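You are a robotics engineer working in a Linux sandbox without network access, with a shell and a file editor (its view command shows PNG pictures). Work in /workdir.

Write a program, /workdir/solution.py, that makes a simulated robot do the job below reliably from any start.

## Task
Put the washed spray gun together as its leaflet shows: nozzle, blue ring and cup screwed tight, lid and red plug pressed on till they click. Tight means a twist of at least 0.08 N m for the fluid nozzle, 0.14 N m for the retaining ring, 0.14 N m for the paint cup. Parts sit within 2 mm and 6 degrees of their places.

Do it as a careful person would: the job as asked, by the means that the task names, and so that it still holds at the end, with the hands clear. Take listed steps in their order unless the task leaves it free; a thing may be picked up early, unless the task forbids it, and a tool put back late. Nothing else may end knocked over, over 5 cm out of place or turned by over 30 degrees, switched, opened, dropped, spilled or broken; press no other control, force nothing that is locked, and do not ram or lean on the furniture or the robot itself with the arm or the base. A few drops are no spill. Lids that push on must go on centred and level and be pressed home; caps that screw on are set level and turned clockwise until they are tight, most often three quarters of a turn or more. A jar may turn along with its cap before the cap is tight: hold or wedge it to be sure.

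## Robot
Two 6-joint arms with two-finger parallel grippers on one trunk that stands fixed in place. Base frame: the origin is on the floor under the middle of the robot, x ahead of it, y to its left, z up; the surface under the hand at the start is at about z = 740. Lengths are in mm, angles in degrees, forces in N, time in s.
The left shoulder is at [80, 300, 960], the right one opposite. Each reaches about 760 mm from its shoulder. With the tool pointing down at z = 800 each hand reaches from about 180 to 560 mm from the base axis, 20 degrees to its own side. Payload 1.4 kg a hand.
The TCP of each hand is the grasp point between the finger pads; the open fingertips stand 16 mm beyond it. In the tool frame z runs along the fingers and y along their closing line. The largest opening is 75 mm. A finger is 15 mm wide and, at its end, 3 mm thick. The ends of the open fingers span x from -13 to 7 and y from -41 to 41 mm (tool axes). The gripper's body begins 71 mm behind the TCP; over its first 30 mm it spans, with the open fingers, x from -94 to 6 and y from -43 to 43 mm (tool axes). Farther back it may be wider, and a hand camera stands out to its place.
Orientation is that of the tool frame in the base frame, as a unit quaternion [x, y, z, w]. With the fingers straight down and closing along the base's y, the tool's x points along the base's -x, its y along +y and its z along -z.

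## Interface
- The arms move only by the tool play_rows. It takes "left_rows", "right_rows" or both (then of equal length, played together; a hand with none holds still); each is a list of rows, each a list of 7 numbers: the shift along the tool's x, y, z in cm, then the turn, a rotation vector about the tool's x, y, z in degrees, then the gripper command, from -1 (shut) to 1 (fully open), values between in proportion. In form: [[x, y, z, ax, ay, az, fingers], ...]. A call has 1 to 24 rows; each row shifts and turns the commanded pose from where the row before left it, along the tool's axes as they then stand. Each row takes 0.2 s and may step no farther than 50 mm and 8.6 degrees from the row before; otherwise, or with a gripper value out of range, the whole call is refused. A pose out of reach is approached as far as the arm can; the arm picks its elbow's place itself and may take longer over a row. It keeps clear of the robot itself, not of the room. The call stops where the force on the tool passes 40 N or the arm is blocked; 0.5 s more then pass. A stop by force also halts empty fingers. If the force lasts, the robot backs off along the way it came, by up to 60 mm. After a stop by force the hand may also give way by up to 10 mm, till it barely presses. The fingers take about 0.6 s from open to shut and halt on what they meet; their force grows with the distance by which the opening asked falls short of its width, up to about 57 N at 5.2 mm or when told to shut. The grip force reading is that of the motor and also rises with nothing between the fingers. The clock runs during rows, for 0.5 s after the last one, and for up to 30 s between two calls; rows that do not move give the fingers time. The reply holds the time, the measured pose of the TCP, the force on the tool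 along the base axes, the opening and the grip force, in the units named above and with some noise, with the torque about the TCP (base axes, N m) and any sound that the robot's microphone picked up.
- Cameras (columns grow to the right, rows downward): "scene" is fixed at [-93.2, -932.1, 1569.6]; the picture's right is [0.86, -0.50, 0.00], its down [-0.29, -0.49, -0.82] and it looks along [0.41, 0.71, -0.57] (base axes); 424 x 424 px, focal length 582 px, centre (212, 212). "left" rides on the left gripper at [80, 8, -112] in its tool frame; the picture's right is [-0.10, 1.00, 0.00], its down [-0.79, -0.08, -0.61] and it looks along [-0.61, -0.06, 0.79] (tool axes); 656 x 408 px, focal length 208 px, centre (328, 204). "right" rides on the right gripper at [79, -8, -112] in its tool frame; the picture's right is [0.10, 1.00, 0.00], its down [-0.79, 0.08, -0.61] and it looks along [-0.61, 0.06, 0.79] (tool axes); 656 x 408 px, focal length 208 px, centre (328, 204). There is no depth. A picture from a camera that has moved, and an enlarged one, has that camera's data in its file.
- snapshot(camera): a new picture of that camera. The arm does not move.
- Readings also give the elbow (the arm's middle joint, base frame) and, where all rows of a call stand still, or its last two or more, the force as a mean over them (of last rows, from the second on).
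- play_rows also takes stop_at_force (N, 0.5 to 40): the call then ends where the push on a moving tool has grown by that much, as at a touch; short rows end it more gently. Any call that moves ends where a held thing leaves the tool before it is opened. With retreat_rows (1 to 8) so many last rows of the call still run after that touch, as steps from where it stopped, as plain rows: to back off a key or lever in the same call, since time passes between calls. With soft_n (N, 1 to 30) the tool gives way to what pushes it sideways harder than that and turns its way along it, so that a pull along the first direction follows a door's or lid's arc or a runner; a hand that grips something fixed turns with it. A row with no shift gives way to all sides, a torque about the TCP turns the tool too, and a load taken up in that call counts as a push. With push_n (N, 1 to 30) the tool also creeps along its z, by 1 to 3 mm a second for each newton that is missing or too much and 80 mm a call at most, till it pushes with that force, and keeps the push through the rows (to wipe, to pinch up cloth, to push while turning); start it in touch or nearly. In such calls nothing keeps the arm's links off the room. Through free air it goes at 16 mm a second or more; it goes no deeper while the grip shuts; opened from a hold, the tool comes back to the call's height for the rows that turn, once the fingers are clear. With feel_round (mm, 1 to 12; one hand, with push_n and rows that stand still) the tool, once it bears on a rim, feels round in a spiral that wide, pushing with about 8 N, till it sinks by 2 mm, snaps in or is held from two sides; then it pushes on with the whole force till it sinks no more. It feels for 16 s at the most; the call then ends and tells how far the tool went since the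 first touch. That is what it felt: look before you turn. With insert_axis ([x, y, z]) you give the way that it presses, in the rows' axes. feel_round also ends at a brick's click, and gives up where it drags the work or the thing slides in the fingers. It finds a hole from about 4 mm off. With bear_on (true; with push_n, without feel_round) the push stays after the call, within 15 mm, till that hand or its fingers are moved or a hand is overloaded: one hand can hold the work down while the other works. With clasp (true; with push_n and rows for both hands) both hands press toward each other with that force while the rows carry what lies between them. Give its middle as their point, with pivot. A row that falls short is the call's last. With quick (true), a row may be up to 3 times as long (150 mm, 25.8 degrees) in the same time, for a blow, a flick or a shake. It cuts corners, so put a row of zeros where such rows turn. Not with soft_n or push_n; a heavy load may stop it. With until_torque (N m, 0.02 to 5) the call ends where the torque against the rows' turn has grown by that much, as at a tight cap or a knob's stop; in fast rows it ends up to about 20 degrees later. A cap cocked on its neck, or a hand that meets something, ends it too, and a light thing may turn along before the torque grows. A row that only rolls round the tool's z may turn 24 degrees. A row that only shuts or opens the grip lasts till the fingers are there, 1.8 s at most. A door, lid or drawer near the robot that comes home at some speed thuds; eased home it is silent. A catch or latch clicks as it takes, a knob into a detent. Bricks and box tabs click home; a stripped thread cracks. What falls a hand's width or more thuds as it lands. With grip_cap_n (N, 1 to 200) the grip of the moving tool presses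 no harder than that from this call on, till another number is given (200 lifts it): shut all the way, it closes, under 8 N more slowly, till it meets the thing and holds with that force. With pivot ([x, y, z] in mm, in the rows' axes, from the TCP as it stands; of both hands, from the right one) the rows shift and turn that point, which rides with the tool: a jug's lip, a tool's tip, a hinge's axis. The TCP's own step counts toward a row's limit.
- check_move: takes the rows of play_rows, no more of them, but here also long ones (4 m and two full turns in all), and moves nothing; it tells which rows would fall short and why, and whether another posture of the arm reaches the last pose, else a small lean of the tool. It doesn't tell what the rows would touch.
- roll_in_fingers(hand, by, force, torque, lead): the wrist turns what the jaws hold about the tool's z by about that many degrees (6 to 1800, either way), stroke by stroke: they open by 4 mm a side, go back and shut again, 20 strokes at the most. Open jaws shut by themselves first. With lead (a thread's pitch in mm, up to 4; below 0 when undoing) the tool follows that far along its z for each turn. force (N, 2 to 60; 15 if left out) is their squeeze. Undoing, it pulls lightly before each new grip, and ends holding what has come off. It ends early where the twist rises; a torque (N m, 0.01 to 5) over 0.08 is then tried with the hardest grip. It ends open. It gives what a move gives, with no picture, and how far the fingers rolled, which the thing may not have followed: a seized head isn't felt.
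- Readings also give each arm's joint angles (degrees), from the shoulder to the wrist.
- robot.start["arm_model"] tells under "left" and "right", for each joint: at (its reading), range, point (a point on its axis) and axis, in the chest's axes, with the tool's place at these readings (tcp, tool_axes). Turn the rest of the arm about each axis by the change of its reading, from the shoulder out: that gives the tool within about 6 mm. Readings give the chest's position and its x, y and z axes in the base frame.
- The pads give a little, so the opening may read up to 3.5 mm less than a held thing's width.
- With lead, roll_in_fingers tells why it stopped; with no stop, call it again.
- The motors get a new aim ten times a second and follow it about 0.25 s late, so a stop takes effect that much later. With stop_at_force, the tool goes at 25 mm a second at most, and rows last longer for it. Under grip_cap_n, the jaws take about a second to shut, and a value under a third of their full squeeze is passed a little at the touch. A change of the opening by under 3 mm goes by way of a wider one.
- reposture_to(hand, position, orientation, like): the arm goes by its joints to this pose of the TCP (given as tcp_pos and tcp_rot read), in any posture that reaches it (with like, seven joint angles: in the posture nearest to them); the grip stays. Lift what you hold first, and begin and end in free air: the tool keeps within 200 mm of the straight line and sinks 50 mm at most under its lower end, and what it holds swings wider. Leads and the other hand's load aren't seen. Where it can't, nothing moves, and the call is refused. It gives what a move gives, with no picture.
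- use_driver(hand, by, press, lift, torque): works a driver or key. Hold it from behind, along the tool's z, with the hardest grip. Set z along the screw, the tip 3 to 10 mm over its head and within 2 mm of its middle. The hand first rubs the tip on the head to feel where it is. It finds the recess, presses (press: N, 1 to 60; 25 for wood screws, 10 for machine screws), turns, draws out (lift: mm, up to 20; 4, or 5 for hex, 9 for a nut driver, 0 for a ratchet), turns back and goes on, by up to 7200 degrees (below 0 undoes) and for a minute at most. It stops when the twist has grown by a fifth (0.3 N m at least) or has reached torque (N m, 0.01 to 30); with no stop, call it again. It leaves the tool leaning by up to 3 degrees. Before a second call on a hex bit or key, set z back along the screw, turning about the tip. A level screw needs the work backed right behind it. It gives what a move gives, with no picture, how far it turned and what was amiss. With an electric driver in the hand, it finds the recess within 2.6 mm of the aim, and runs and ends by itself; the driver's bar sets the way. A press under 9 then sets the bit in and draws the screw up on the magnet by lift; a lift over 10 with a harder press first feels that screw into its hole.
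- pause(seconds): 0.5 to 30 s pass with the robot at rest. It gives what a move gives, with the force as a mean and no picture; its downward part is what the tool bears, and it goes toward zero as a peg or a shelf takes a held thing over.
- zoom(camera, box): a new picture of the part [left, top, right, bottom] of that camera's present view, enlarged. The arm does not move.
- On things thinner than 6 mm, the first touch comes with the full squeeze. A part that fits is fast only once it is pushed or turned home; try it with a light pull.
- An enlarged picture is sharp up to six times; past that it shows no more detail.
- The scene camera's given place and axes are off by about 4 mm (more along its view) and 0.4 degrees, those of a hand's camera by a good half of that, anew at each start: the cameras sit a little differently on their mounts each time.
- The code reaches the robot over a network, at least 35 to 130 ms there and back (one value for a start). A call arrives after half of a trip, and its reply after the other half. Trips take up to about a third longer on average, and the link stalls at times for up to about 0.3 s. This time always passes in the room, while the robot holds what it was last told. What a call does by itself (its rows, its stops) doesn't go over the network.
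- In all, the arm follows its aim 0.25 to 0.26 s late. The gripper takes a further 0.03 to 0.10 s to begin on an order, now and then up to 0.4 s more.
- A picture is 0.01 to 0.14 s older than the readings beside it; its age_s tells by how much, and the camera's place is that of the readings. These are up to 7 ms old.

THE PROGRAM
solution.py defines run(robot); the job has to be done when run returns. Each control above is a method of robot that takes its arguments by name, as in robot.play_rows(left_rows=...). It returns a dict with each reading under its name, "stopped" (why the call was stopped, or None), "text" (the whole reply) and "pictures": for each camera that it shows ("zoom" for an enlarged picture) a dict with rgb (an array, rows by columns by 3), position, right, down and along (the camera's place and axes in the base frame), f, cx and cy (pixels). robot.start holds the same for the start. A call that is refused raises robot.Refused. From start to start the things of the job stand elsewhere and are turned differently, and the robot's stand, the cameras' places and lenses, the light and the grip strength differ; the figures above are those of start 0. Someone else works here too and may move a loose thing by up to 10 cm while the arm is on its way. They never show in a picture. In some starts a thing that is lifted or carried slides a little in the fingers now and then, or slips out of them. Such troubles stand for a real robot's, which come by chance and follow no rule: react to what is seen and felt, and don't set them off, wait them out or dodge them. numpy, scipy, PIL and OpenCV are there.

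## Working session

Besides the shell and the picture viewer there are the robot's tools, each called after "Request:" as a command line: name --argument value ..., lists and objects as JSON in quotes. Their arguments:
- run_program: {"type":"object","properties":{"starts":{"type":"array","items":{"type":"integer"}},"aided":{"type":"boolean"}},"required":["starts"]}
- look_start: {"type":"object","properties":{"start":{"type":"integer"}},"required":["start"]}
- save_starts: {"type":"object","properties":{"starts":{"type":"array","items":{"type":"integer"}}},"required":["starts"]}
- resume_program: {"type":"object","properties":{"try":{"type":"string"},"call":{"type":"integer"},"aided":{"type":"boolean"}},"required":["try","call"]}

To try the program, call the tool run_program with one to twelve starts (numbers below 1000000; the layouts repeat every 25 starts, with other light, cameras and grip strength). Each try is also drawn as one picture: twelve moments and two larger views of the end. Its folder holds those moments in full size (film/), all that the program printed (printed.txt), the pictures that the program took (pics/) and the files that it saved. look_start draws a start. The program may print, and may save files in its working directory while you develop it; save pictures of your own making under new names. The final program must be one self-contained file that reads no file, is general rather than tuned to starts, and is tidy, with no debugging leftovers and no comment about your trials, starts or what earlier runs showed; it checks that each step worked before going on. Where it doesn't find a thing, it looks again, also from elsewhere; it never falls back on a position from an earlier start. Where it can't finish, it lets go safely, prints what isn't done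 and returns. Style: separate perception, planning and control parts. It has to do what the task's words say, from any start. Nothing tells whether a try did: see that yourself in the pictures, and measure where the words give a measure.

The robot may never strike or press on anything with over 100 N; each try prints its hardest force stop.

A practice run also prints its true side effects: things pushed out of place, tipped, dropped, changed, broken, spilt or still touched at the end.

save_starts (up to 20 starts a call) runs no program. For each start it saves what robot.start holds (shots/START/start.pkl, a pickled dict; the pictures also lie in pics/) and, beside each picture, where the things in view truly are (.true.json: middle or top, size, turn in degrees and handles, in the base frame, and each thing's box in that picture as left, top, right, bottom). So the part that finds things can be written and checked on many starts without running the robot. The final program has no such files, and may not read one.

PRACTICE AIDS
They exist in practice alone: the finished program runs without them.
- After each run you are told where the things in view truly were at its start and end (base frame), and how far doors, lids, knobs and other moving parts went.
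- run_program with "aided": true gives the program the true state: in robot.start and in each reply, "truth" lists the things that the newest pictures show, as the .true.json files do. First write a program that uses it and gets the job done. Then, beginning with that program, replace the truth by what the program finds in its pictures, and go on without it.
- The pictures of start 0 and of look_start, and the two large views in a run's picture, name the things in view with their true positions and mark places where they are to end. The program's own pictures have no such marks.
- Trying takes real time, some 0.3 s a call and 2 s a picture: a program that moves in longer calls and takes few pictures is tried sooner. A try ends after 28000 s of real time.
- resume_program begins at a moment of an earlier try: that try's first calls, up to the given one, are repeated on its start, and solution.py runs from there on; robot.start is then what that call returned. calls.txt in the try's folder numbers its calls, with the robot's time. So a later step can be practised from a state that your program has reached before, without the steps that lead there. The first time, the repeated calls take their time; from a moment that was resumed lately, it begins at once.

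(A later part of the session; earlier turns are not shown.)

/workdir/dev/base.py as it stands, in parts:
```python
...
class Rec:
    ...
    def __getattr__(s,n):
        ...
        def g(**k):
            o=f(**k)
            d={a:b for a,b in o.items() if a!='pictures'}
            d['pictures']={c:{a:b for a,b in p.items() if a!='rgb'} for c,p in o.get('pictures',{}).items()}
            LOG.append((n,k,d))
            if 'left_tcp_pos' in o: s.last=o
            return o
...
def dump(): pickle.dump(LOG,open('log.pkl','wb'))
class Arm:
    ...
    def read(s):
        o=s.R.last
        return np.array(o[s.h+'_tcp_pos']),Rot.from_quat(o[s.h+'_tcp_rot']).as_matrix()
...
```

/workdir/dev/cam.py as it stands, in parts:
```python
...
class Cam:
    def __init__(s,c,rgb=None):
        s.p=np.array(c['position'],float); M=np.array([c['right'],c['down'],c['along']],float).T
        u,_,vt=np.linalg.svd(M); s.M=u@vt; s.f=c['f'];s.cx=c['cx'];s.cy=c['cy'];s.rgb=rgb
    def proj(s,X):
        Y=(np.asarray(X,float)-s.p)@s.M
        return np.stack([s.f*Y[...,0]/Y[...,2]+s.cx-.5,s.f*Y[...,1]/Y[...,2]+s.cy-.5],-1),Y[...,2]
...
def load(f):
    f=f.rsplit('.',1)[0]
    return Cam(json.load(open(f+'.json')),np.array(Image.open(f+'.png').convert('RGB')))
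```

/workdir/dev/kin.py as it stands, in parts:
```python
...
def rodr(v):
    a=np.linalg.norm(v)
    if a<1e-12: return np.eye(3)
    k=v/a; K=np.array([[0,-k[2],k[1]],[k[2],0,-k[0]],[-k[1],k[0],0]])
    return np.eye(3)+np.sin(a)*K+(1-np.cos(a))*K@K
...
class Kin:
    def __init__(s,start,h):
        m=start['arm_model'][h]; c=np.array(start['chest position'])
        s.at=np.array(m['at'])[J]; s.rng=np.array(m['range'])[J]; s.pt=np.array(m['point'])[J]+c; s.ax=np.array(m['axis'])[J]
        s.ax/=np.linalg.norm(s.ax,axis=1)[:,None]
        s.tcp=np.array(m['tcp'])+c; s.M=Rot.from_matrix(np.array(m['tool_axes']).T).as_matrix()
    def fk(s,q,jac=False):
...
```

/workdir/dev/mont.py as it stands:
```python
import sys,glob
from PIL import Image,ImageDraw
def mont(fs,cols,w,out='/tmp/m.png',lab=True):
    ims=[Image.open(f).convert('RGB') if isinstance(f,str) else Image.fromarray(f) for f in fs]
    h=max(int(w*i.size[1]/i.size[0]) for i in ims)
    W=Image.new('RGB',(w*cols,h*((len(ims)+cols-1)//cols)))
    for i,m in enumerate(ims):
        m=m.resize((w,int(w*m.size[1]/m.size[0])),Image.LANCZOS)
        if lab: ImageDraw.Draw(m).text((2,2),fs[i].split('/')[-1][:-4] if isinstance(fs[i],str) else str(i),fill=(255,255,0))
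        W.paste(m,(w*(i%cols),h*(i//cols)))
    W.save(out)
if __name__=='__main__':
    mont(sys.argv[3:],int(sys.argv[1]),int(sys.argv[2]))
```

```bash
cd /workdir; cat > dev/sfm.py <<'E'
import sys;sys.path.insert(0,'dev')
from base import *; from cam import *; from kin import *
from scipy.sparse import lil_matrix,coo_matrix
import scipy.sparse.linalg as spl
def views(run):
    L=pickle.load(open(run+'/log.pkl','rb')); fs=sorted(glob.glob(run+'/pics/*.png'))[3:]; V=[];last=None;i=0
    for n,k,o in L:
        if 'left_tcp_pos' in o: last=o
        for c in o['pictures']:
            v=load(fs[i]);v.name=fs[i];v.h=k.get('camera',c);v.o=last;v.zoom=n=='zoom';i+=1;V.append(v)
    return V
LO=np.array([668.8,-273.1,742.]);LU=np.array([722.3,145.9,742])-LO;LU/=np.linalg.norm(LU);LV=np.array([153.5,-18.7,260.]);LV-=LU*(LU@LV);LV/=np.linalg.norm(LV)
PL=[(np.array([200,-480,740.]),np.array([1,0,0.]),np.array([0,1,0.]),(650,1300),1.2),(LO-LU*60-LV*60,LU,LV,(1000,420),1.2)]
sift=cv2.SIFT_create(contrastThreshold=0.015)
def handmask(V,h):
    S=np.array([cv2.GaussianBlur(v.rgb.mean(2).astype(np.float32),(0,0),1) for v in V if v.h==h and not v.zoom])
    m=(np.percentile(S,90,axis=0)<np.percentile(S,90)*.45)&(S.std(0)<15)
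    return cv2.dilate(m.astype(np.uint8),np.ones((9,9)))==0
def feats(v,mask):
    g=cv2.cvtColor(v.rgb,cv2.COLOR_RGB2GRAY);out=[]
    for O,U,W,(a,b),s in PL:
        ii,jj=np.meshgrid(np.arange(a*s)/s,np.arange(b*s)/s)
        X=O+ii[...,None]*U+jj[...,None]*W; uv,z=v.proj(X); uv[z<30]=-99; uv=uv.astype(np.float32)
        im=cv2.remap(g,uv[...,0],uv[...,1],cv2.INTER_CUBIC); m=cv2.remap(mask.astype(np.uint8),uv[...,0],uv[...,1],cv2.INTER_NEAREST)
        m=cv2.erode(m,np.ones((9,9)))
        kp=sift.detect(im,m); 
        for k in kp:k.angle=0
        kp=list({(round(k.pt[0],1),round(k.pt[1],1)):k for k in kp}.values())
        kp,de=sift.compute(im,kp)
        if len(kp)<3: out.append(None);continue
        P=np.array([k.pt for k in kp])/s-.25/s; X=O+P[:,:1]*U+P[:,1:]*W; uv,z=v.proj(X); sz=np.array([k.size for k in kp])/s*v.f/z
        ok=(sz>1.2)&(sz<14)
        out.append((P[ok],uv[ok],de[ok]) if ok.sum()>3 else None)
    return out
def tracks(V):
    bf=cv2.BFMatcher();par={}
    def find(a):
        while par.setdefault(a,a)!=a: par[a]=par[par[a]];a=par[a]
        return a
    for i,a in enumerate(V):
        for j,b in enumerate(V[:i]):
            for k in range(len(PL)):
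                if a.F[k] is None or b.F[k] is None: continue
                A,B=a.F[k],b.F[k]
                m=np.array([(x.queryIdx,x.trainIdx) for x,y in bf.knnMatch(A[2],B[2],k=2) if x.distance<.75*y.distance and x.distance<220]).reshape(-1,2)
                m=m[np.linalg.norm(A[0][m[:,0]]-B[0][m[:,1]],axis=1)<110]
                if len(m)<10: continue
                H,inl=cv2.findHomography(A[0][m[:,0]],B[0][m[:,1]],cv2.RANSAC,2.5)
                if H is None or inl.sum()<10: continue
                for x,y in m[inl[:,0]>0]: par[find((i,k,x))]=find((j,k,y))
    T={}
    for a in list(par): T.setdefault(find(a),[]).append(a)
    obs=[];X=[];kind=[]
    for t in T.values():
        if len(t)<3 or len({a[0] for a in t})<len(t): continue
        k=t[0][1];O,U,W=PL[k][:3];P=np.mean([V[i].F[k][0][x] for i,_,x in t],0)
        for i,_,x in t: obs.append((i,len(X),*V[i].F[k][1][x]))
        X.append(O+P[0]*U+P[1]*W);kind.append(k)
    return np.array(obs),np.array(X),np.array(kind)
def skew(Y):
    S=np.zeros(Y.shape[:-1]+(3,3));S[...,0,1]=-Y[...,2];S[...,0,2]=Y[...,1];S[...,1,0]=Y[...,2];S[...,1,2]=-Y[...,0];S[...,2,0]=-Y[...,1];S[...,2,1]=Y[...,0];return S
def ba(V,obs,X,its=25):
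    n=len(V);P=np.array([v.p for v in V]);M=np.array([v.M for v in V]);P0=P.copy();M0=M.copy();X=X.copy();X0=X.copy()
    F=np.array([[v.f,v.cx-.5,v.cy-.5] for v in V]);ci=obs[:,0].astype(int);pi=obs[:,1].astype(int)
    for it in range(its):
        D=X[pi]-P[ci];Y=np.einsum('nij,ni->nj',M[ci],D);f=F[ci,0]
        r=f[:,None]*Y[:,:2]/Y[:,2:]+F[ci,1:]-obs[:,2:]
        Jy=np.zeros((len(r),2,3));Jy[:,0,0]=Jy[:,1,1]=f/Y[:,2];Jy[:,:,2]=-f[:,None]*Y[:,:2]/Y[:,2:]**2
        Jx=Jy@M[ci].transpose(0,2,1);Jw=Jx@skew(D)
        sc=max(.5,20*.6**it);w=1/np.sqrt(1+(r**2).sum(1)/sc**2)/.3
        Jf=np.concatenate([-Jx,Jw,Jx],2)*w[:,None,None]
        cols=np.concatenate([ci[:,None]*6+np.arange(6),6*n+pi[:,None]*3+np.arange(3)],1)
        Jm=coo_matrix((Jf.ravel(),(np.repeat(np.arange(2*len(r)),9),np.repeat(cols,2,0).ravel())),shape=(2*len(r),6*n+3*len(X))).tocsr()
        pw=np.r_[np.tile([1/10]*3+[1/.08]*3,n),np.full(3*len(X),1/300)]**2
        pr=np.r_[np.c_[P-P0,Rot.from_matrix(M@M0.transpose(0,2,1)).as_rotvec()].ravel(),(X-X0).ravel()]
        from scipy.sparse import diags
        H=Jm.T@Jm+diags(pw);d=-spl.spsolve((H+diags(H.diagonal()*(1e-3 if it<4 else 1e-9))).tocsc(),Jm.T@(r*w[:,None]).ravel()+pw*pr)
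        dc=d[:6*n].reshape(n,6);P+=dc[:,:3];M=Rot.from_rotvec(dc[:,3:]).as_matrix()@M;X+=d[6*n:].reshape(-1,3)
    return P,M,X,np.linalg.norm(r,axis=1)
if __name__=='__main__':
    run=sys.argv[1];V=views(run)
    ms={h:handmask(V,h) for h in ('left','right')}
    for v in V: v.F=feats(v,ms[v.h] if v.h in ms and not v.zoom else np.ones(v.rgb.shape[:2],bool))
    obs,X,kind=tracks(V);print(len(obs),len(X),np.bincount(kind))
    P,M,X,r=ba(V,obs,X);print('res',np.percentile(r,[50,80,95]))
    pickle.dump((P,M,X,r,obs,kind),open(run+'/ba.pkl','wb'))
    for k in (0,1):
        Y=X[kind==k];s=np.ones(len(Y),bool)
        for t in (20,8,4,2,1.5,1,1):
            c=Y[s].mean(0);nn=np.linalg.svd(Y[s]-c,full_matrices=False)[2][2];s=np.abs((Y-c)@nn)<t
        print(k,c,nn*57.3,s.sum())
    for i,v in list(enumerate(V))[::3]:
        s=obs[:,0]==i;print(v.name[-13:-4],s.sum(),np.round(np.median(r[s]),2) if s.any() else 0,P[i]-v.p,Rot.from_matrix(M[i]@v.M.T).as_rotvec(degrees=True))
E
time python3 dev/sfm.py runs/006_start1
```

```text
Traceback (most recent call last):
  File "/workdir/dev/sfm.py", line 84, in <module>
    obs,X,kind=tracks(V);print(len(obs),len(X),np.bincount(kind))
               ~~~~~~^^^
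  File "/workdir/dev/sfm.py", line 46, in tracks
    m=m[np.linalg.norm(A[0][m[:,0]]-B[0][m[:,1]],axis=1)<110]
                       ~~~~^^^^^^^^
IndexError: arrays used as indices must be of integer (or boolean) type

real	0m49.406s
user	0m48.358s
sys	0m9.729s
```

```bash
cd /workdir; sed -i 's/x.distance<220\])/x.distance<220],int)/' dev/sfm.py; time python3 dev/sfm.py runs/006_start1
```

```text
19569 2753 [1019 1734]
res [0.18 0.38 0.88]
0 [522.8  209.18 758.91] [-4.52 -0.04 57.12] 78
1 [773.17 -34.04 886.31] [-49.71   6.53  27.74] 541
001_scene 351 0.17 [-9.72 -4.83 -5.3 ] [ 0.31 -0.41 -0.34]
/008_left 356 0.17 [ 7.32  4.67 -0.89] [ 1.95  1.26 -1.66]
/016_left 398 0.19 [ 1.61 10.93 -5.55] [ 3.29  0.95 -2.05]
/023_left 371 0.18 [ 6.79 -0.1   0.45] [ 0.9   1.3  -1.84]
/030_left 572 0.18 [-0.61  0.97  2.92] [ 0.5   1.4  -1.99]
/037_left 463 0.15 [3.33 3.11 3.88] [ 0.54  1.98 -2.04]
/045_left 273 0.16 [5.88 8.86 2.54] [ 1.68  1.69 -1.63]
/052_left 463 0.17 [ 2.38  5.4  -0.36] [ 1.85  1.69 -1.95]
/060_left 330 0.17 [6.62 5.52 1.03] [ 2.06  1.33 -1.52]
/067_left 304 0.19 [1.61 8.05 1.94] [ 1.29  1.37 -1.78]
/074_left 409 0.17 [-1.23  5.63 -1.72] [ 1.41  1.57 -1.66]
084_right 246 0.2 [ 8.69 -5.7   4.81] [-5.28 -2.39  0.46]
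091_right 107 0.19 [ 2.22 -0.92 -0.37] [-2.8   0.09  2.03]
098_right 259 0.18 [-2.56 -6.22 -3.83] [-2.79 -0.35  2.97]
105_right 280 0.18 [ 1.18 -7.37 -0.47] [-3.26 -0.1   2.69]
112_right 34 0.15 [ 1.48 -1.92  0.49] [-2.27  0.85  2.73]
119_right 417 0.17 [-5.8  -4.97 -5.88] [-3.36  1.42  1.5 ]
126_right 178 0.18 [ 2.07 -5.85 -2.99] [-3.95 -0.84  1.88]
133_right 43 0.22 [ 1.87 -2.42  0.95] [-2.67  0.65  2.36]
140_right 330 0.18 [-2.67 -8.17 -3.9 ] [-3.98  2.38  2.61]
146_right 351 0.18 [-3.19 -4.28 -7.17] [-3.59  0.22  1.87]
real	3m22.760s
user	3m21.679s
sys	0m17.397s
```

```bash
cd /workdir; cat > dev/fit.py <<'E'
import sys;sys.path.insert(0,'dev')
from sfm import *
from scipy.optimize import least_squares
def grav(K,q):
    p,M,Jm,P=K.fk(q,True);A=Jm[3:].T
    hand=p+M@[-40,0,-100]
    coms=[(1,(P[1]+P[2])/2,1.47),(2,(P[2]+P[3])/2,.98),(3,P[4],.47),(4,P[5],.4),(5,hand,.8)]
    return np.array([sum(m*9.81e-3*np.cross(c-P[j],[0,0,-1])@A[j] for k,c,m in coms if k>=j) for j in range(6)])
def prep(run,st):
    V=views(run);P,M,X,r,obs,kind=pickle.load(open(run+'/ba.pkl','rb'))
    Ks={h:Kin(st,h) for h in ('left','right')};D=[]
    for i,v in enumerate(V):
        if v.h in Ks and (obs[:,0]==i).sum()>100:
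            q=np.array(v.o[v.h+'_joint angles'])[J];K=Ks[v.h];p,Mq,Jm,_=K.fk(q,True)
            tp=np.array(v.o[v.h+'_tcp_pos']);tM=Rot.from_quat(v.o[v.h+'_tcp_rot']).as_matrix()
            tau=np.linalg.norm(p-tp)
            w=np.r_[np.array(v.o[v.h+'_force']),np.array(v.o[v.h+'_wrist_torque'])]
            fr=Jm[:3].T@w[:3]*180/np.pi/1000+Jm[3:].T@w[3:]
            D.append(dict(h=v.h,q=q,Jm=Jm,p=p,v=v,P=P[i],M=M[i],g=grav(K,q),fk=tau,fr=fr))
    return D
if __name__=='__main__':
    D=prep(sys.argv[1],pickle.load(open(sys.argv[2],'rb')))
    print('fk err',np.percentile([d['fk'] for d in D],[50,100]))
    for h in ('left','right'):
      Dh=[d for d in D if d['h']==h]
      for nm,feat in dict(off=lambda d:[1+0*d['q']],offg=lambda d:[1+0*d['q'],d['g']],offgs=lambda d:[1+0*d['q'],d['g'],np.tanh(d['g']/.05)],offgq=lambda d:[1+0*d['q'],d['g'],(d['q']-Dh[0]['q'])/60],offgf=lambda d:[1+0*d['q'],d['g'],d['fr']]).items():
        nf=len(feat(Dh[0]));K=Kin(pickle.load(open(sys.argv[2],'rb')),h)
        def res(x):
            out=[];G=rodr(np.radians(x[3:6]));c=np.array([500,0,800])
            for d in Dh:
                dq=(np.array(feat(d))*x[13:].reshape(nf,6)).sum(0)
                p0,M0=K.fk(d['q']);p1,M1=K.fk(d['q']+dq);v=d['v']
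                cp=p1+M1@(M0.T@(v.p-p0)+x[7:10]);cM=M1@rodr(np.radians(x[10:13]))@M0.T@v.M
                out.append(np.r_[c+G@(d['P']-c)*(1+x[6]/100)+x[:3]-cp,3*Rot.from_matrix(G@d['M']@cM.T).as_rotvec(degrees=True)])
            return np.r_[np.ravel(out),x[:13]*[.02,.02,.02,.2,.2,.2,.1,.2,.2,.2,1,1,1],x[13:]*.1]
        s=least_squares(res,np.zeros(13+6*nf));r=s.fun[:6*len(Dh)].reshape(-1,6)/[1,1,1,3,3,3]
        print(h,nm,len(Dh),r.std(0),'gauge',s.x[:7],'mount',s.x[7:13]);print(s.x[13:].reshape(nf,6))
      print('g',np.mean([d['g'] for d in Dh],0),np.std([d['g'] for d in Dh],0))
E
python3 dev/fit.py runs/006_start1 shots/1/start.pkl
```

```text
fk err [0.36 0.66]
left off 30 [0.39 0.56 0.33 0.11 0.13 0.13] gauge [-11.4   -0.36  -5.41  -0.69   1.26   0.57   0.16] mount [ 2.39  0.68 -1.23  0.11 -0.02 -0.05]
[[-0.23  0.45  0.55  1.77 -1.17 -1.18]]
left offg 30 [0.3  0.53 0.24 0.05 0.04 0.12] gauge [-12.51   0.2   -6.34  -0.69   1.4    0.58   0.03] mount [ 2.34  0.7  -0.21  0.08 -0.07 -0.05]
[[-0.26  0.02  0.52  1.7  -1.22 -1.19]
 [-0.    0.04  0.02  0.26  0.87  3.55]]
left offgs 30 [0.31 0.52 0.24 0.04 0.04 0.12] gauge [-12.53   0.21  -6.45  -0.69   1.41   0.58   0.03] mount [ 2.37  0.7  -0.17  0.09 -0.08 -0.05]
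[[-0.25  0.02  0.26  0.85 -1.21 -1.19]
 [-0.    0.04  0.02  0.27  0.29 -0.03]
 [-0.    0.02  0.26  0.85  0.09  0.28]]
left offgq 30 [0.3  0.51 0.22 0.05 0.04 0.11] gauge [-11.94  -0.04  -6.25  -0.69   1.42   0.58   0.09] mount [ 2.33  0.71 -0.18  0.08 -0.09 -0.06]
[[-0.21 -0.06  0.31  1.82 -1.36 -1.2 ]
 [ 0.    0.06  0.02  0.26 -0.22  2.12]
 [-0.15 -0.15  0.11  0.02 -0.66 -0.01]]
left offgf 30 [0.28 0.41 0.21 0.04 0.04 0.12] gauge [-12.54   0.1   -6.68  -0.69   1.43   0.59   0.07] mount [ 2.35  0.68 -0.26  0.08 -0.07 -0.04]
[[-0.24  0.04  0.57  1.69 -1.23 -1.16]
 [-0.    0.04  0.01  0.26  0.9   3.07]
 [ 0.19 -0.02 -0.02  0.02  0.1   0.21]]
g [ 0.    7.21  6.03  0.95 -0.01 -0.  ] [0.   2.65 0.47 0.32 0.11 0.01]
right off 26 [0.71 0.52 1.14 0.15 0.41 0.11] gauge [-6.01 -5.04 -9.31 -0.43  1.39  0.08  0.58] mount [ 0.92 -0.32  0.89 -0.1  -0.07 -0.03]
[[-0.03  0.88  0.08  1.67  2.   -3.45]]
right offg 26 [0.73 0.53 0.93 0.12 0.31 0.11] gauge [-8.06 -6.07 -5.56 -0.33  1.37  0.06  0.27] mount [ 0.45 -0.32  1.09 -0.15 -0.1  -0.02]
[[-0.07 -0.53  0.65  1.86  1.97 -3.43]
 [ 0.    0.1  -0.09  0.44  0.29  1.29]]
right offgs 26 [0.73 0.54 0.93 0.12 0.31 0.11] gauge [-8.08 -6.08 -5.57 -0.33  1.38  0.06  0.26] mount [ 0.46 -0.32  1.11 -0.15 -0.1  -0.02]
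[[-0.07 -0.26  0.32  0.17  1.97 -3.44]
 [-0.    0.1  -0.09  0.44  0.08  0.06]
 [-0.   -0.26  0.32  1.7   0.04  0.1 ]]
right offgq 26 [0.61 0.53 0.74 0.09 0.23 0.11] gauge [ -5.71  -4.65 -12.65  -0.49   1.35   0.05   0.99] mount [ 1.69 -0.42  2.67 -0.19 -0.01 -0.  ]
[[ 0.02  2.73 -0.46  0.43  2.14 -3.44]
 [ 0.   -0.38  0.15  1.2   2.08  0.32]
 [ 0.33  4.37  0.69  1.35  0.97 -0.04]]
right offgf 26 [0.56 0.35 0.79 0.1  0.26 0.11] gauge [-7.75 -6.28 -7.07 -0.4   1.47  0.1   0.25] mount [ 0.64 -0.3   1.5  -0.22 -0.16 -0.01]
[[-0.1  -0.09  0.75  1.88  2.03 -3.52]
 [ 0.    0.08 -0.13  0.41  0.56  3.32]
 [ 0.28  0.53 -0.27  0.35 -0.24  0.21]]
g [0.   6.63 5.92 1.01 0.02 0.  ] [0.   2.5  0.49 0.34 0.12 0.01]
```

```bash
cd /workdir; cat > /tmp/t.py <<'E'
import sys;sys.path.insert(0,'dev')
from fit import *
st=pickle.load(open('shots/1/start.pkl','rb'));D=prep('runs/006_start1',st)
Ks={h:Kin(st,h) for h in ('left','right')}
def res(x,out_dq=False):
    out=[];G=rodr(np.radians(x[3:6]));c=np.array([500,0,800]);DQ=[]
    for d in D:
        y=x[7:21] if d['h']=='left' else x[21:];K=Ks[d['h']]
        dq=y[6:12]+d['g']*np.repeat(y[12:14],3)
        p0,M0=K.fk(d['q']);p1,M1=K.fk(d['q']+dq);v=d['v']
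        cp=p1+M1@(M0.T@(v.p-p0)+y[:3]);cM=M1@rodr(np.radians(y[3:6]))@M0.T@v.M
        e=np.r_[c+G@(d['P']-c)*(1+x[6]/100)+x[:3]-cp,Rot.from_matrix(G@d['M']@cM.T).as_rotvec(degrees=True)]
        out.append(e*[1,1,1,3,3,3])
        if out_dq:
            Jm=d['Jm'].copy();Jm[:3]+=np.cross(Jm[3:].T,cp-p1).T*np.pi/180;DQ.append(np.linalg.solve(Jm,e))
    if out_dq: return np.array(DQ)
    pr=[.2,.2,.2,1,1,1]+[.1]*8
    return np.r_[np.ravel(out),x*([.01]*7+pr+pr)]
s=least_squares(res,np.zeros(35),loss='soft_l1',f_scale=.5);print(s.x[:7],s.x[7:21],s.x[21:],sep='\n')
DQ=res(s.x,True);prev=None
for d,dq in zip(D,DQ):
    mv=np.sign(d['q']-prev) if prev is not None else 0;prev=d['q']
    print(d['h'][0],dq,''.join('+' if m>0 else '-' for m in np.atleast_1d(mv)),d['fr'][[0,4,5]],d['g'][[1,3,4]])
E
python3 /tmp/t.py
```

```text
[-10.91  -0.7   -9.2   -0.58   1.49   0.67   0.39]
[ 2.86  0.66  0.29  0.06 -0.02 -0.05 -0.2   0.53  0.3   1.57 -1.13 -1.08  0.02  0.31]
[ 0.41 -0.18  1.05 -0.11 -0.08 -0.03  0.76  0.41  0.05  1.58  2.18 -3.33  0.02  0.35]
l [ 0.13  0.1  -0.1   0.06 -0.02  0.01] - [-0.09  0.05  0.04] [ 8.96  0.64 -0.1 ]
l [-0.19  0.05 -0.05  0.06  0.06  0.07] +--+-- [-0.2   0.08  0.06] [8.08 0.41 0.01]
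l [-0.16  0.08 -0.05  0.07  0.02  0.07] +-+--- [-0.48  0.29 -0.16] [5.55 1.03 0.04]
l [ 0.21 -0.15  0.25 -0.22  0.19  0.17] --+--- [-0.12  0.04  0.03] [2.23 1.07 0.21]
l [ 0.19 -0.19  0.03  0.1  -0.09  0.13] -+-+++ [ 0.08 -0.08 -0.  ] [ 5.62  0.5  -0.06]
l [ 0.05  0.04 -0.04  0.06 -0.06 -0.01] +-+-++ [ 0.24 -0.07 -0.04] [ 5.55  1.38 -0.22]
l [ 0.14  0.04 -0.05 -0.01  0.01 -0.09] -++--+ [-0.07  0.08 -0.05] [ 6.49  1.48 -0.11]
l [-0.03 -0.08 -0.11  0.17  0.03  0.15] -+-+-+ [ 0.04  0.   -0.1 ] [ 6.61  0.41 -0.04]
l [ 0.08  0.12 -0.22  0.16  0.17 -0.01] ++---- [ 0.35 -0.12  0.2 ] [10.84  1.14  0.21]
l [-0.01  0.02  0.01 -0.05  0.1  -0.16] --+-++ [-0.45  0.24 -0.08] [9.64 1.35 0.17]
l [ 0.1  -0.11  0.2  -0.16  0.03  0.07] +-+-++ [-0.12  0.09 -0.04] [ 2.71  1.24 -0.11]
l [ 0.07  0.01 -0.18  0.11  0.13 -0.09] -+-+-- [ 0.59 -0.18  0.01] [11.12  1.11  0.09]
l [ 0.07  0.03 -0.07  0.04  0.07 -0.01] --+-+- [ 0.17 -0.12  0.06] [8.49 0.95 0.07]
l [ 0.02  0.11 -0.15  0.1  -0.06  0.08] +-+-+- [ 0.13 -0.09  0.04] [7.12 0.73 0.04]
l [-0.08  0.16 -0.32  0.14 -0.16 -0.08] -+-+++ [-0.5   0.13  0.04] [12.02  1.13 -0.15]
l [-0.21  0.2  -0.27  0.14  0.12 -0.06] +++--+ [-0.47  0.17  0.04] [11.54  0.56  0.02]
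l [ 0.22 -0.01 -0.01  0.07  0.09  0.02] --+-++ [-0.09  0.06  0.1 ] [ 7.19  1.05 -0.09]
l [-0.13  0.16 -0.16  0.08 -0.18  0.1 ] +-+++- [ 0.49 -0.18  0.02] [ 6.63  0.75 -0.15]
l [ 0.12  0.07 -0.09  0.06  0.11  0.08] -+-+-- [ 0.06 -0.04  0.13] [8.81 0.9  0.03]
l [ 0.12 -0.38  0.2   0.    0.22 -0.06] --+--+ [-0.16  0.14 -0.05] [3.47 1.25 0.09]
l [-0.12  0.28 -0.46  0.19 -0.02 -0.04] ++--+- [-0.39  0.12  0.03] [11.84  1.49 -0.06]
l [-0.12  0.04  0.05 -0.11  0.17 -0.13] --+--+ [-0.46  0.24 -0.02] [9.81 1.38 0.14]
l [ 0.   -0.23  0.11  0.04  0.    0.11] +-++++ [ 0.07  0.01 -0.02] [ 3.    1.02 -0.14]
l [ 0.01  0.15 -0.18  0.13 -0.09  0.15] ++-+-- [-0.17  0.02  0.12] [ 7.13  0.47 -0.04]
l [ 0.13 -0.09  0.06 -0.01  0.01  0.01] --+-++ [ 0.05 -0.04 -0.08] [ 5.72  0.66 -0.01]
l [-0.1   0.08 -0.08  0.09 -0.1   0.13] +-+-+- [-0.11  0.08  0.07] [ 5.89  0.98 -0.07]
l [ 0.06  0.07 -0.04 -0.02  0.1  -0.01] -+-+-+ [ 0.34 -0.1  -0.06] [ 6.6   0.65 -0.  ]
l [-0.16  0.09 -0.04 -0.01  0.03 -0.04] +--+++ [-0.21  0.1  -0.04] [ 6.79  1.23 -0.03]
l [ 0.21 -0.06 -0.02  0.06  0.04  0.07] --++++ [ 0.38 -0.23 -0.02] [ 5.86  0.73 -0.07]
l [-0.11 -0.02  0.03  0.05 -0.03  0.07] +-+-+- [ 0.12 -0.09  0.15] [ 4.89  0.86 -0.09]
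r [ 0.01 -0.04  0.02  0.01 -0.02  0.05] -+-+-- [-0.3   0.13 -0.06] [6.01 0.93 0.01]
r [-0.16  0.06 -0.04  0.01 -0.22 -0.12] +++-+- [-0.    0.07 -0.02] [ 6.24  1.36 -0.29]
r [ 0.11 -0.04 -0.11  0.13  0.11  0.12] ---+-+ [ 0.21 -0.04 -0.09] [ 6.28  0.68 -0.03]
r [ 0.01  0.09 -0.01 -0.05  0.12  0.07] +++--- [-0.24  0.13 -0.03] [6.45 1.02 0.01]
r [ 0.05 -0.16  0.25 -0.17  0.14  0.13] --+--- [ 0.15 -0.07  0.01] [4.45 0.94 0.16]
r [ 0.02  0.04 -0.06  0.04 -0.13 -0.05] +---++ [-0.08  0.01  0.04] [4.38 1.07 0.  ]
r [ 0.21 -0.02  0.04 -0.05  0.12  0.02] -+-+-+ [ 0.16 -0.04  0.02] [5.74 0.85 0.06]
r [-0.05 -0.01 -0.13  0.15  0.04  0.13] ++-+++ [-0.15  0.07 -0.11] [7.6  0.41 0.02]
r [ 0.16  0.14 -0.18  0.2  -0.    0.08] +-+--- [ 0.39 -0.14 -0.07] [ 6.3   0.63 -0.01]
r [-0.11  0.06 -0.16  0.15  0.04 -0.  ] -+---- [-0.13  0.08  0.15] [7.92 0.75 0.14]
r [-0.14  0.07 -0.14  0.13 -0.07  0.01] +--+++ [-0.14  0.03 -0.09] [ 7.58  0.61 -0.08]
r [-0.01 -0.12  0.13 -0.09  0.01  0.02] --+--- [ 0.16 -0.07 -0.02] [ 4.81  1.56 -0.  ]
r [ 0.    0.05  0.04 -0.09 -0.07  0.02] +++++- [-0.12  0.07  0.02] [ 4.25  1.19 -0.02]
r [-0.22 -0.15  0.16 -0.03 -0.17 -0.06] -+--++ [-0.32  0.21 -0.09] [ 7.88  1.23 -0.19]
r [ 0.03 -0.24  0.45 -0.43  0.13  0.01] --+--- [0.02 0.06 0.02] [3.88 1.53 0.18]
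r [-0.13 -0.01  0.07 -0.15 -0.09 -0.03] ++-+++ [-0.12  0.02 -0.03] [ 8.53  1.23 -0.09]
r [ 0.13 -0.08  0.08 -0.24  0.26  0.2 ] +-+--- [-0.11  0.02 -0.07] [2.67 1.32 0.26]
r [ 0.    0.2  -0.19  0.08 -0.08 -0.03] ++-+++ [-0.14  0.01  0.09] [5.42 0.83 0.04]
r [ 0.29 -0.02  0.11 -0.17  0.02  0.05] --+-++ [ 0.05 -0.05  0.01] [ 4.15  1.21 -0.03]
r [ 0.05 -0.15  0.04  0.07  0.   -0.  ] -++--- [-0.06  0.08  0.02] [5.27 1.4  0.02]
r [ 0.05  0.02 -0.12  0.03  0.04 -0.05] -+-+-+ [ 0.47 -0.17  0.02] [10.81  1.36  0.09]
r [ 0.09  0.12 -0.23  0.07  0.07  0.03] -+-+-- [ 0.84 -0.33  0.12] [11.04  1.1   0.28]
r [-0.13  0.04  1.95  0.07 -0.14 -0.07] ++-+++ [-0.06 -0.03 -0.04] [12.96  0.77 -0.09]
r [-0.11  0.44 -0.78  0.46  0.02  0.08] --+--- [ 0.33 -0.06 -0.22] [10.76  1.06 -0.01]
r [-0.04  0.23 -0.35  0.08 -0.03  0.05] +-++++ [ 0.03  0.03 -0.08] [ 6.94  0.15 -0.01]
r [ 0.3  -0.17  0.25 -0.17  0.15  0.07] --+--+ [ 0.36 -0.17  0.05] [4.15 1.18 0.01]
```

```bash
mkdir -p /workdir/src; cd /workdir; cat > src/a_geom.py <<'E'
"""Puts the spray gun together as its leaflet shows.

Lengths are in mm and angles in degrees, in the base frame unless said otherwise.
"""
from dataclasses import dataclass, field

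import cv2
import numpy as np
from scipy.spatial.transform import Rotation

# =====================================================================================
# Geometry and kinematics
# =====================================================================================

UP = np.array([0.0, 0.0, 1.0])
RAD = np.pi / 180
HANDS = ("left", "right")
SIDE = {"left": 1.0, "right": -1.0}


def unit(v):
    v = np.asarray(v, float)
    return v / np.linalg.norm(v, axis=-1, keepdims=True)


def skew(v):
    """Cross-product matrices of one or many vectors."""
    v = np.asarray(v, float)
    s = np.zeros(v.shape[:-1] + (3, 3))
    s[..., 0, 1], s[..., 0, 2], s[..., 1, 2] = -v[..., 2], v[..., 1], -v[..., 0]
    return s - np.swapaxes(s, -1, -2)


def turn(rotvec):
    """Rotation matrix of a rotation vector in degrees."""
    return cv2.Rodrigues(np.asarray(rotvec, float) * RAD)[0]


def rotvec(matrix):
    """Rotation vector, in degrees, of a rotation matrix."""
    return Rotation.from_matrix(matrix).as_rotvec(degrees=True)


def nearest_rotation(matrix):
    u, _, vt = np.linalg.svd(matrix)
    return u @ vt


def angle_between(a, b):
    return np.degrees(np.arccos(np.clip(unit(a) @ unit(b), -1, 1)))


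def bearing(v):
    return np.degrees(np.arctan2(v[1], v[0]))


def wrap(angle, period=360.0):
    return (angle + period / 2) % period - period / 2


@dataclass
class Pose:
    """A place p and axes R (columns)."""
    p: np.ndarray
    R: np.ndarray

    def __matmul__(self, other):
        return Pose(self.p + self.R @ other.p, self.R @ other.R)

    def inverse(self):
        return Pose(-self.R.T @ self.p, self.R.T)

    def out(self, points):
        """From this frame into its parent."""
        return np.asarray(points, float) @ self.R.T + self.p

    def into(self, points):
        """From the parent into this frame."""
        return (np.asarray(points, float) - self.p) @ self.R

    def shifted(self, by):
        return Pose(self.p + by, self.R)

    def turned(self, by, about):
        r = turn(by)
        return Pose(about + r @ (self.p - about), r @ self.R)


def tool_axes(heading, lean, roll=0.0):
    """Fingers pointing down, leaned by `lean` toward `heading`; with no roll they close level."""
    down = np.diag([-1.0, 1.0, -1.0])
    return turn([0, 0, heading]) @ turn([0, -lean, 0]) @ down @ turn([0, 0, roll])


class Chain:
    """The six joints of one arm, as the robot describes them."""
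    USED = [0, 1, 3, 4, 5, 6]

    def __init__(self, start, hand):
        model = start["arm_model"][hand]
        chest = np.round(start["chest position"])
        self.at = np.array(model["at"])[self.USED]
        self.range = np.array(model["range"])[self.USED]
        self.points = np.array(model["point"])[self.USED] + chest
        self.axes = unit(np.array(model["axis"])[self.USED])
        self.tool = Pose(np.array(model["tcp"]) + chest, nearest_rotation(np.array(model["tool_axes"]).T))

    def frames(self, q):
        """The tool's pose, and a point on and the direction of each joint's axis."""
        R, t = np.eye(3), np.zeros(3)
        points, axes = np.empty((6, 3)), np.empty((6, 3))
        for i in range(6):
            points[i], axes[i] = R @ self.points[i] + t, R @ self.axes[i]
            r = turn(self.axes[i] * (q[i] - self.at[i]))
            t = t + R @ (self.points[i] - r @ self.points[i])
            R = R @ r
        return Pose(t, R) @ self.tool, points, axes

    def pose(self, q):
        return self.frames(q)[0]

    def jacobian(self, q, point=None):
        """Shift of a point on the tool (mm) and turn of the tool (degrees) per degree of each joint."""
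        tool, points, axes = self.frames(q)
        lever = (tool.p if point is None else point) - points
        return np.vstack([(skew(axes) @ lever[..., None])[..., 0].T * RAD, axes.T])

    def solve(self, goal, guess):
        """Joint angles near the guess that give this pose, or None."""
        q = np.array(guess, float)
        for _ in range(30):
            tool = self.pose(q)
            miss = np.r_[goal.p - tool.p, cv2.Rodrigues(goal.R @ tool.R.T)[0].ravel() / RAD]
            if np.abs(miss).max() < 2e-3:
                return q
            jac = self.jacobian(q)
            step = np.linalg.solve(jac.T @ jac + 1e-3 * np.eye(6), jac.T @ miss)
            q += step * min(1.0, 20 / np.abs(step).max())
        return None

    def margin(self, q):
        """How far the nearest joint is from its end."""
        return np.minimum(q - self.range[:, 0], self.range[:, 1] - q).min()

    def weight(self, q):
        """Rough torque (N m) of the arm's own weight on each joint."""
        tool, points, axes = self.frames(q)
        centres = np.array([points[0], (points[1] + points[2]) / 2, (points[2] + points[3]) / 2,
                            points[4], points[5], tool.out([-40, 0, -100])])
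        newtons = np.array([0, 14.4, 9.6, 4.6, 3.9, 7.8])
        lever = np.array([newtons[j:] @ (centres[j:] - points[j]) for j in range(6)]) / 1000
        return axes[:, 1] * lever[:, 0] - axes[:, 0] * lever[:, 1]


class ArmModel:
    """Where a hand and its camera truly are for given motor readings.

    Its parameters: six joint offsets, three compliances (shoulder, elbow, wrist), the play of
    the joints, and the shift and turn of the camera on its mount.
    """
    PRIOR = np.r_[np.zeros(6), 0.04, 0.04, 0.3, 0.12, np.zeros(6)]
    SPREAD = np.r_[0.6, 0.6, 0.8, 3, 3, 3, 0.03, 0.04, 0.1, 0.05, 2, 2, 2, 0.2, 0.2, 0.2]

    def __init__(self, start, hand):
        self.chain = Chain(start, hand)
        self.given_mount = self.chain.tool.inverse() @ camera_pose(start["pictures"][hand])
        self.params = self.PRIOR.copy()

    def error_basis(self, q, slack):
        """Joint errors per unit of the first ten parameters. slack: where each link rests in its play, -1 to 1."""
        load = self.chain.weight(q)
        held = np.tanh(load / 0.15)
        basis = np.zeros((6, 10))
        basis[:, :6] = np.eye(6)
        basis[1, 6], basis[2, 7], basis[3:, 8] = load[1], load[2], load[3:]
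        basis[:, 9] = held + (1 - np.abs(held)) * slack * [1, 1, 1, 0.5, 0.5, 0.5]
        return basis

    def true_angles(self, q, slack):
        return q + self.error_basis(q, slack) @ self.params[:10]

    def tool(self, q, slack):
        return self.chain.pose(self.true_angles(q, slack))

    def mount(self):
        return Pose(self.given_mount.p + self.params[10:13], turn(self.params[13:]) @ self.given_mount.R)

    def motor_angles(self, goal, guess, slack=0.0):
        """The readings at which the tool truly has this pose, or None."""
        true = self.chain.solve(goal, guess)
        if true is None:
            return None
        q = true.copy()
        for _ in range(2):
            q += true - self.true_angles(q, slack)
        return q


def camera_pose(picture):
    axes = np.array([picture["right"], picture["down"], picture["along"]], float).T
    return Pose(np.array(picture["position"], float), nearest_rotation(axes))


@dataclass
class View:
    """A picture of a hand's camera, with the state of the arm that took it."""
    rgb: np.ndarray
    f: float
    centre: np.ndarray
    hand: str
    q: np.ndarray
    slack: np.ndarray
    opening: float
    tool: Pose = None
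    camera: Pose = None

    def project(self, points):
        """Pixels and depths of points."""
        local = self.camera.into(points)
        depth = np.maximum(local[..., 2:], 1e-6)
        return self.f * local[..., :2] / depth + self.centre, local[..., 2]

    def local_rays(self, pixels):
        xy = (np.asarray(pixels, float) - self.centre) / self.f
        return unit(np.concatenate([xy, np.ones_like(xy[..., :1])], -1))

    def rays(self, pixels):
        return self.local_rays(pixels) @ self.camera.R.T

    def on_level(self, pixels, z):
        rays = self.rays(pixels)
        return self.camera.p + rays * ((z - self.camera.p[2]) / rays[..., 2:])

    def shows(self, pixels, border=0):
        height, width = self.rgb.shape[:2]
        u, v = pixels[..., 0], pixels[..., 1]
        return (u >= border) & (v >= border) & (u <= width - 1 - border) & (v <= height - 1 - border)


def box_corners(x, y, z):
    return np.array([[a, b, c] for a in x for b in y for c in z], float)


def hand_solids(opening):
    """Convex pieces of the gripper, in the tool frame: two fingers and the body."""
    gap = opening / 2
    fingers = [np.vstack([box_corners((-13, 7), (s * gap, s * (gap + 3.5)), (16,)),
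                          box_corners((-66, 7), (s * gap, s * (gap + 8)), (-71,))]) for s in (1, -1)]
    return fingers + [box_corners((-94, 8), (-46, 46), (-69, -105)), box_corners((-80, -8), (-36, 36), (-100, -190))]


def hand_mask(view, grow):
    """True where the camera's own hand may cover the picture, grown by so many pixels."""
    mask = np.zeros(view.rgb.shape[:2], np.uint8)
    for solid in hand_solids(view.opening):
        pixels = np.clip(view.project(view.tool.out(solid))[0], -2e4, 2e4)
        cv2.fillConvexPoly(mask, cv2.convexHull(np.round(pixels).astype(np.int32)), 1)
    return cv2.dilate(mask, np.ones((2 * grow + 1,) * 2, np.uint8)) > 0
E
cat > src/b_calib.py <<'E'


# =====================================================================================
# Perception: calibration of the arms from their own pictures
# =====================================================================================

def level_features(view):
    """Features of a picture, found after redrawing it as a level camera facing the bench would see it."""
    f, size = 400.0, (1300, 820)
    facing = turn([0, 35, 0]) @ np.array([[0, 0, 1], [-1, 0, 0], [0, -1, 0.0]])
    u, v = np.meshgrid(np.arange(size[0]) - size[0] / 2, np.arange(size[1]) - size[1] / 2)
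    pixels, depth = view.project(view.camera.p + np.dstack([u, v, np.full_like(u, f)]) @ facing.T)
    pixels[depth < 1] = -99
    pixels = np.clip(pixels, -99, 9999).astype(np.float32)
    grey = cv2.remap(cv2.cvtColor(view.rgb, cv2.COLOR_RGB2GRAY), pixels, None, cv2.INTER_CUBIC)
    free = cv2.remap((~hand_mask(view, 6)).astype(np.uint8), pixels, None, cv2.INTER_NEAREST)
    sift = cv2.SIFT_create(nfeatures=2000, contrastThreshold=0.015)
    found = {k.pt: k for k in sift.detect(grey, cv2.erode(free, np.ones((11, 11), np.uint8))) if 2.2 < k.size < 20}
    for k in found.values():
        k.angle = 0
    keys, descriptors = sift.compute(grey, list(found.values()))
    if len(keys) < 20:
        return None
    level = np.array([k.pt for k in keys]) - 0.25 - np.array(size) / 2
    rays = unit(np.c_[level, np.full(len(level), f)] @ facing.T)
    return level, view.project(view.camera.p + rays)[0], descriptors


def match_tracks(views):
    """Sightings (view, point, u, v) of points that three or more views show."""
    features = [level_features(view) for view in views]
    parent = {}

    def root(key):
        while parent.setdefault(key, key) != key:
            parent[key] = key = parent[parent[key]]
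        return key

    for i, a in enumerate(features):
        for j, b in enumerate(features[:i]):
            if a is None or b is None:
                continue
            gap = (a[2] ** 2).sum(1)[:, None] + (b[2] ** 2).sum(1) - 2 * a[2] @ b[2].T
            best, second = np.partition(gap, 1, axis=1)[:, :2].T
            other = gap.argmin(1)
            mine = np.flatnonzero((best < 0.6 * second) & (best < 230 ** 2) & (gap.argmin(0)[other] == np.arange(len(gap))))
            for _ in range(3):      # one flat surface after another
                if len(mine) < 10:
                    break
                _, fits = cv2.findHomography(a[0][mine], b[0][other[mine]], cv2.RANSAC, 2.5)
                if fits is None or fits.sum() < 9:
                    break
                for k in mine[fits[:, 0] > 0]:
                    first, last = root((i, k)), root((j, other[k]))
                    parent[first] = last
                mine = mine[fits[:, 0] == 0]
    groups = {}
    for key in list(parent):
        groups.setdefault(root(key), []).append(key)
    tracks = [t for t in groups.values() if len(t) >= 3 and len({i for i, _ in t}) == len(t)]
    return np.array([(i, n, *features[i][1][k]) for n, track in enumerate(tracks) for i, k in track]).reshape(-1, 4)


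def meeting_points(origins, rays, index, count):
    """For each index, the point nearest to its rays; drawn gently to half a metre along them."""
    across = np.eye(3) * (1 + 1e-3) - rays[:, :, None] * rays[:, None, :]
    lhs, rhs = np.zeros((count, 3, 3)), np.zeros((count, 3))
    np.add.at(lhs, index, across)
    np.add.at(rhs, index, (across @ (origins + 500 * rays)[..., None])[..., 0])
    return np.linalg.solve(lhs, rhs[..., None])[..., 0]


def calibrate(models, views, sightings):
    """Fits the arm models to the sightings by bundle adjustment and puts the views in their true places.

    Returns the points and each sighting's miss in pixels.
    """
    seen_in, index, pixels = sightings[:, 0].astype(int), sightings[:, 1].astype(int), sightings[:, 2:]
    count, size = index.max() + 1, len(ArmModel.PRIOR)
    origins = np.array([v.camera.p for v in views])[seen_in]
    points = meeting_points(origins, np.array([views[i].rays(px) for i, px in zip(seen_in, pixels)]), index, count)
    prior = np.r_[ArmModel.PRIOR, ArmModel.PRIOR, np.zeros(6 * len(views))]
    spread = np.r_[ArmModel.SPREAD, ArmModel.SPREAD, np.tile([0.07, 0.03, 0.03, 0.04, 0.07, 0.07], len(views))]
    state = prior.copy()
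    f = np.array([v.f for v in views])[seen_in]
    centre = np.array([v.centre for v in views])[seen_in]
    rounds = 22
    for step in range(rounds + 1):
        link = np.zeros((6 * len(views), len(state)))       # camera motion per unknown
        for n, hand in enumerate(HANDS):
            models[hand].params = state[n * size:(n + 1) * size].copy()
        for i, view in enumerate(views):
            model, first, own = models[view.hand], HANDS.index(view.hand) * size, 2 * size + 6 * i
            angles = model.true_angles(view.q, view.slack) + state[own:own + 6]
            view.tool = model.chain.pose(angles)
            view.camera = view.tool @ model.mount()
            jac = model.chain.jacobian(angles, view.camera.p)
            rows = link[6 * i:6 * i + 6]
            rows[:, own:own + 6] = jac
            rows[:, first:first + 10] = jac @ model.error_basis(view.q, view.slack)
            rows[:3, first + 10:first + 13] = rows[3:, first + 13:first + 16] = view.tool.R
        axes = np.array([v.camera.R for v in views])[seen_in]
        offset = points[index] - np.array([v.camera.p for v in views])[seen_in]
        local = np.einsum("nij,ni->nj", axes, offset)
        depth = np.maximum(local[:, 2:], 20)
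        miss = f[:, None] * local[:, :2] / depth + centre - pixels
        if step == rounds:
            return points, np.linalg.norm(miss, axis=1)
        weight = 1 / (1 + (miss ** 2).sum(1) / max(0.4, 25 * 0.7 ** step) ** 2) / max(0.35, 5 * 0.7 ** step) ** 2
        by_point = np.concatenate([np.tile(np.eye(2), (len(f), 1, 1)), -(local[:, :2] / depth)[..., None]], 2)
        by_point = (f[:, None] / depth)[..., None] * by_point @ axes.transpose(0, 2, 1)
        by_camera = np.concatenate([-by_point, by_point @ skew(offset) * RAD], 2)
        wp, wc = (j.transpose(0, 2, 1) * weight[:, None, None] for j in (by_point, by_camera))
        h_point, g_point = np.tile(np.eye(3) * 2e-5, (count, 1, 1)), np.zeros((count, 3))
        h_camera, g_camera = np.zeros((len(views), 6, len(views), 6)), np.zeros((len(views), 6))
        mixed = np.zeros((len(views), 6, count, 3))
        np.add.at(h_point, index, wp @ by_point)
        np.add.at(g_point, index, (wp @ miss[..., None])[..., 0])
        np.add.at(h_camera, (seen_in, slice(None), seen_in), wc @ by_camera)
        np.add.at(g_camera, seen_in, (wc @ miss[..., None])[..., 0])
        mixed[seen_in, :, index] = wc @ by_point
        mixed = mixed.reshape(-1, count, 3)
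        inverse = np.linalg.inv(h_point)
        through = np.einsum("cpi,pij->cpj", mixed, inverse).reshape(len(mixed), -1)
        reduced = h_camera.reshape(len(mixed), -1) - through @ mixed.reshape(len(mixed), -1).T
        gradient = link.T @ (g_camera.ravel() - through @ g_point.ravel()) + (state - prior) / spread ** 2
        change = -np.linalg.solve(link.T @ reduced @ link + np.diag(spread ** -2.0), gradient)
        state += change
        points = points - (inverse @ (g_point + np.einsum("cpi,c->pi", mixed, link @ change))[..., None])[..., 0]
E
cat > dev/lib.py <<'E'
import glob,pickle,json,os,sys,time
_ns=globals()
for _f in sorted(glob.glob('/workdir/src/*.py')): exec(compile(open(_f).read(),_f,'exec'),_ns)
from PIL import Image
np.set_printoptions(precision=2,suppress=True,linewidth=200)
sys.path.insert(0,'/workdir/dev')
from mont import mont
E
cat > /tmp/t.py <<'E'
import sys;sys.path.insert(0,'dev')
from lib import *
st=pickle.load(open('shots/1/start.pkl','rb'));run='runs/006_start1'
L=pickle.load(open(run+'/log.pkl','rb')); fs=sorted(glob.glob(run+'/pics/*.png'))[3:]
def mk():
    models={h:ArmModel(st,h) for h in HANDS};V=[];i=0;prev={h:models[h].chain.at for h in HANDS}
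    for n,k,o in L:
        if 'left_tcp_pos' in o: last=o
        for h,p in o['pictures'].items():
            f=fs[i];i+=1
            if h=='scene':continue
            m=models[h];q=m.chain.solve(camera_pose(p)@m.given_mount.inverse(),np.array(last[h+'_joint angles'])[Chain.USED])
            v=View(np.array(Image.open(f).convert('RGB')),p['f'],np.array([p['cx'],p['cy']])-.5,h,q,-np.sign(q-prev[h]),75.);prev[h]=q
            v.tool=m.chain.pose(q);v.camera=v.tool@m.given_mount;V.append(v)
    return models,V
for sub in (slice(0,60,3),slice(1,60,3),slice(2,60,3),slice(0,60)):
    models,V=mk();V=V[sub];t=time.time();S=match_tracks(V);t1=time.time();X,r=calibrate(models,V,S)
    print(len(S),len(X),np.percentile(r,[50,90]),t1-t,time.time()-t1)
    for h in HANDS:
        m=models[h];g=Pose(np.array([472,-59,930.]),tool_axes(-40 if h=='left' else 30,35));q=m.chain.solve(g,m.chain.at);T=m.tool(q,0)
        print('  ',m.params,T.p-g.p,rotvec(T.R@g.R.T))
ims=[v.rgb//2+(hand_mask(v,0)*100).astype(np.uint8)[...,None] for v in (V[5],V[35])];mont(ims,2,656)
E
python3 /tmp/t.py
```

```text
3680 728 [0.15 0.43] 9.411785125732422 0.41663265228271484
   [-0.18  0.47  0.11  1.25 -1.11 -1.07  0.03  0.05  0.28  0.13  2.29  0.63 -0.03  0.06 -0.05 -0.01] [ -7.83   5.87 -14.86] [ 1.86  2.66 -1.33]
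   [ 0.6   0.2   0.37  1.31  2.14 -3.47  0.03  0.03  0.24  0.05 -0.39 -0.32  0.7  -0.2  -0.09 -0.01] [ -6.26  -8.25 -10.54] [-4.65  0.58  2.31]
3333 706 [0.15 0.47] 10.397906064987183 0.4089622497558594
   [-0.15  0.1   0.15  1.65 -1.11 -1.12  0.05  0.03  0.34  0.1   2.57  0.74  0.02  0.12 -0.09 -0.01] [ -8.71   6.39 -13.84] [ 2.02  2.79 -1.4 ]
   [ 0.72  0.2   0.04  1.5   2.21 -3.38  0.02  0.05  0.3   0.06  0.19 -0.26  0.11 -0.17 -0.18 -0.01] [-7.07 -7.71 -9.4 ] [-4.68  0.62  2.32]
3234 751 [0.15 0.49] 10.246517419815063 0.4044468402862549
   [-0.23  0.41 -0.08  1.71 -1.21 -1.03  0.03  0.04  0.29  0.09  2.13  0.94  1.16  0.08 -0.05 -0.01] [ -7.94   6.14 -12.61] [ 1.79  2.72 -1.3 ]
   [ 0.85 -0.96 -1.11  2.74  2.68 -3.19  0.21  0.04  0.4   0.12  1.63  0.72  1.86 -0.49 -0.   -0.03] [ -7.36  -8.07 -10.74] [-5.44  1.35  2.07]
11965 1873 [0.19 0.65] 55.70886468887329 1.975306510925293
   [-0.29  0.34  0.3   1.59 -1.07 -1.14  0.03  0.01  0.3   0.1   2.37  0.82  0.    0.1  -0.08 -0.01] [ -7.5    7.18 -13.87] [ 1.99  2.7  -1.26]
   [ 0.78 -0.05  0.17  1.82  2.03 -3.34  0.1  -0.06  0.37  0.09  0.61 -0.35  1.12 -0.11 -0.11 -0.01] [ -6.89  -6.44 -10.91] [-4.72  1.03  2.45]
```

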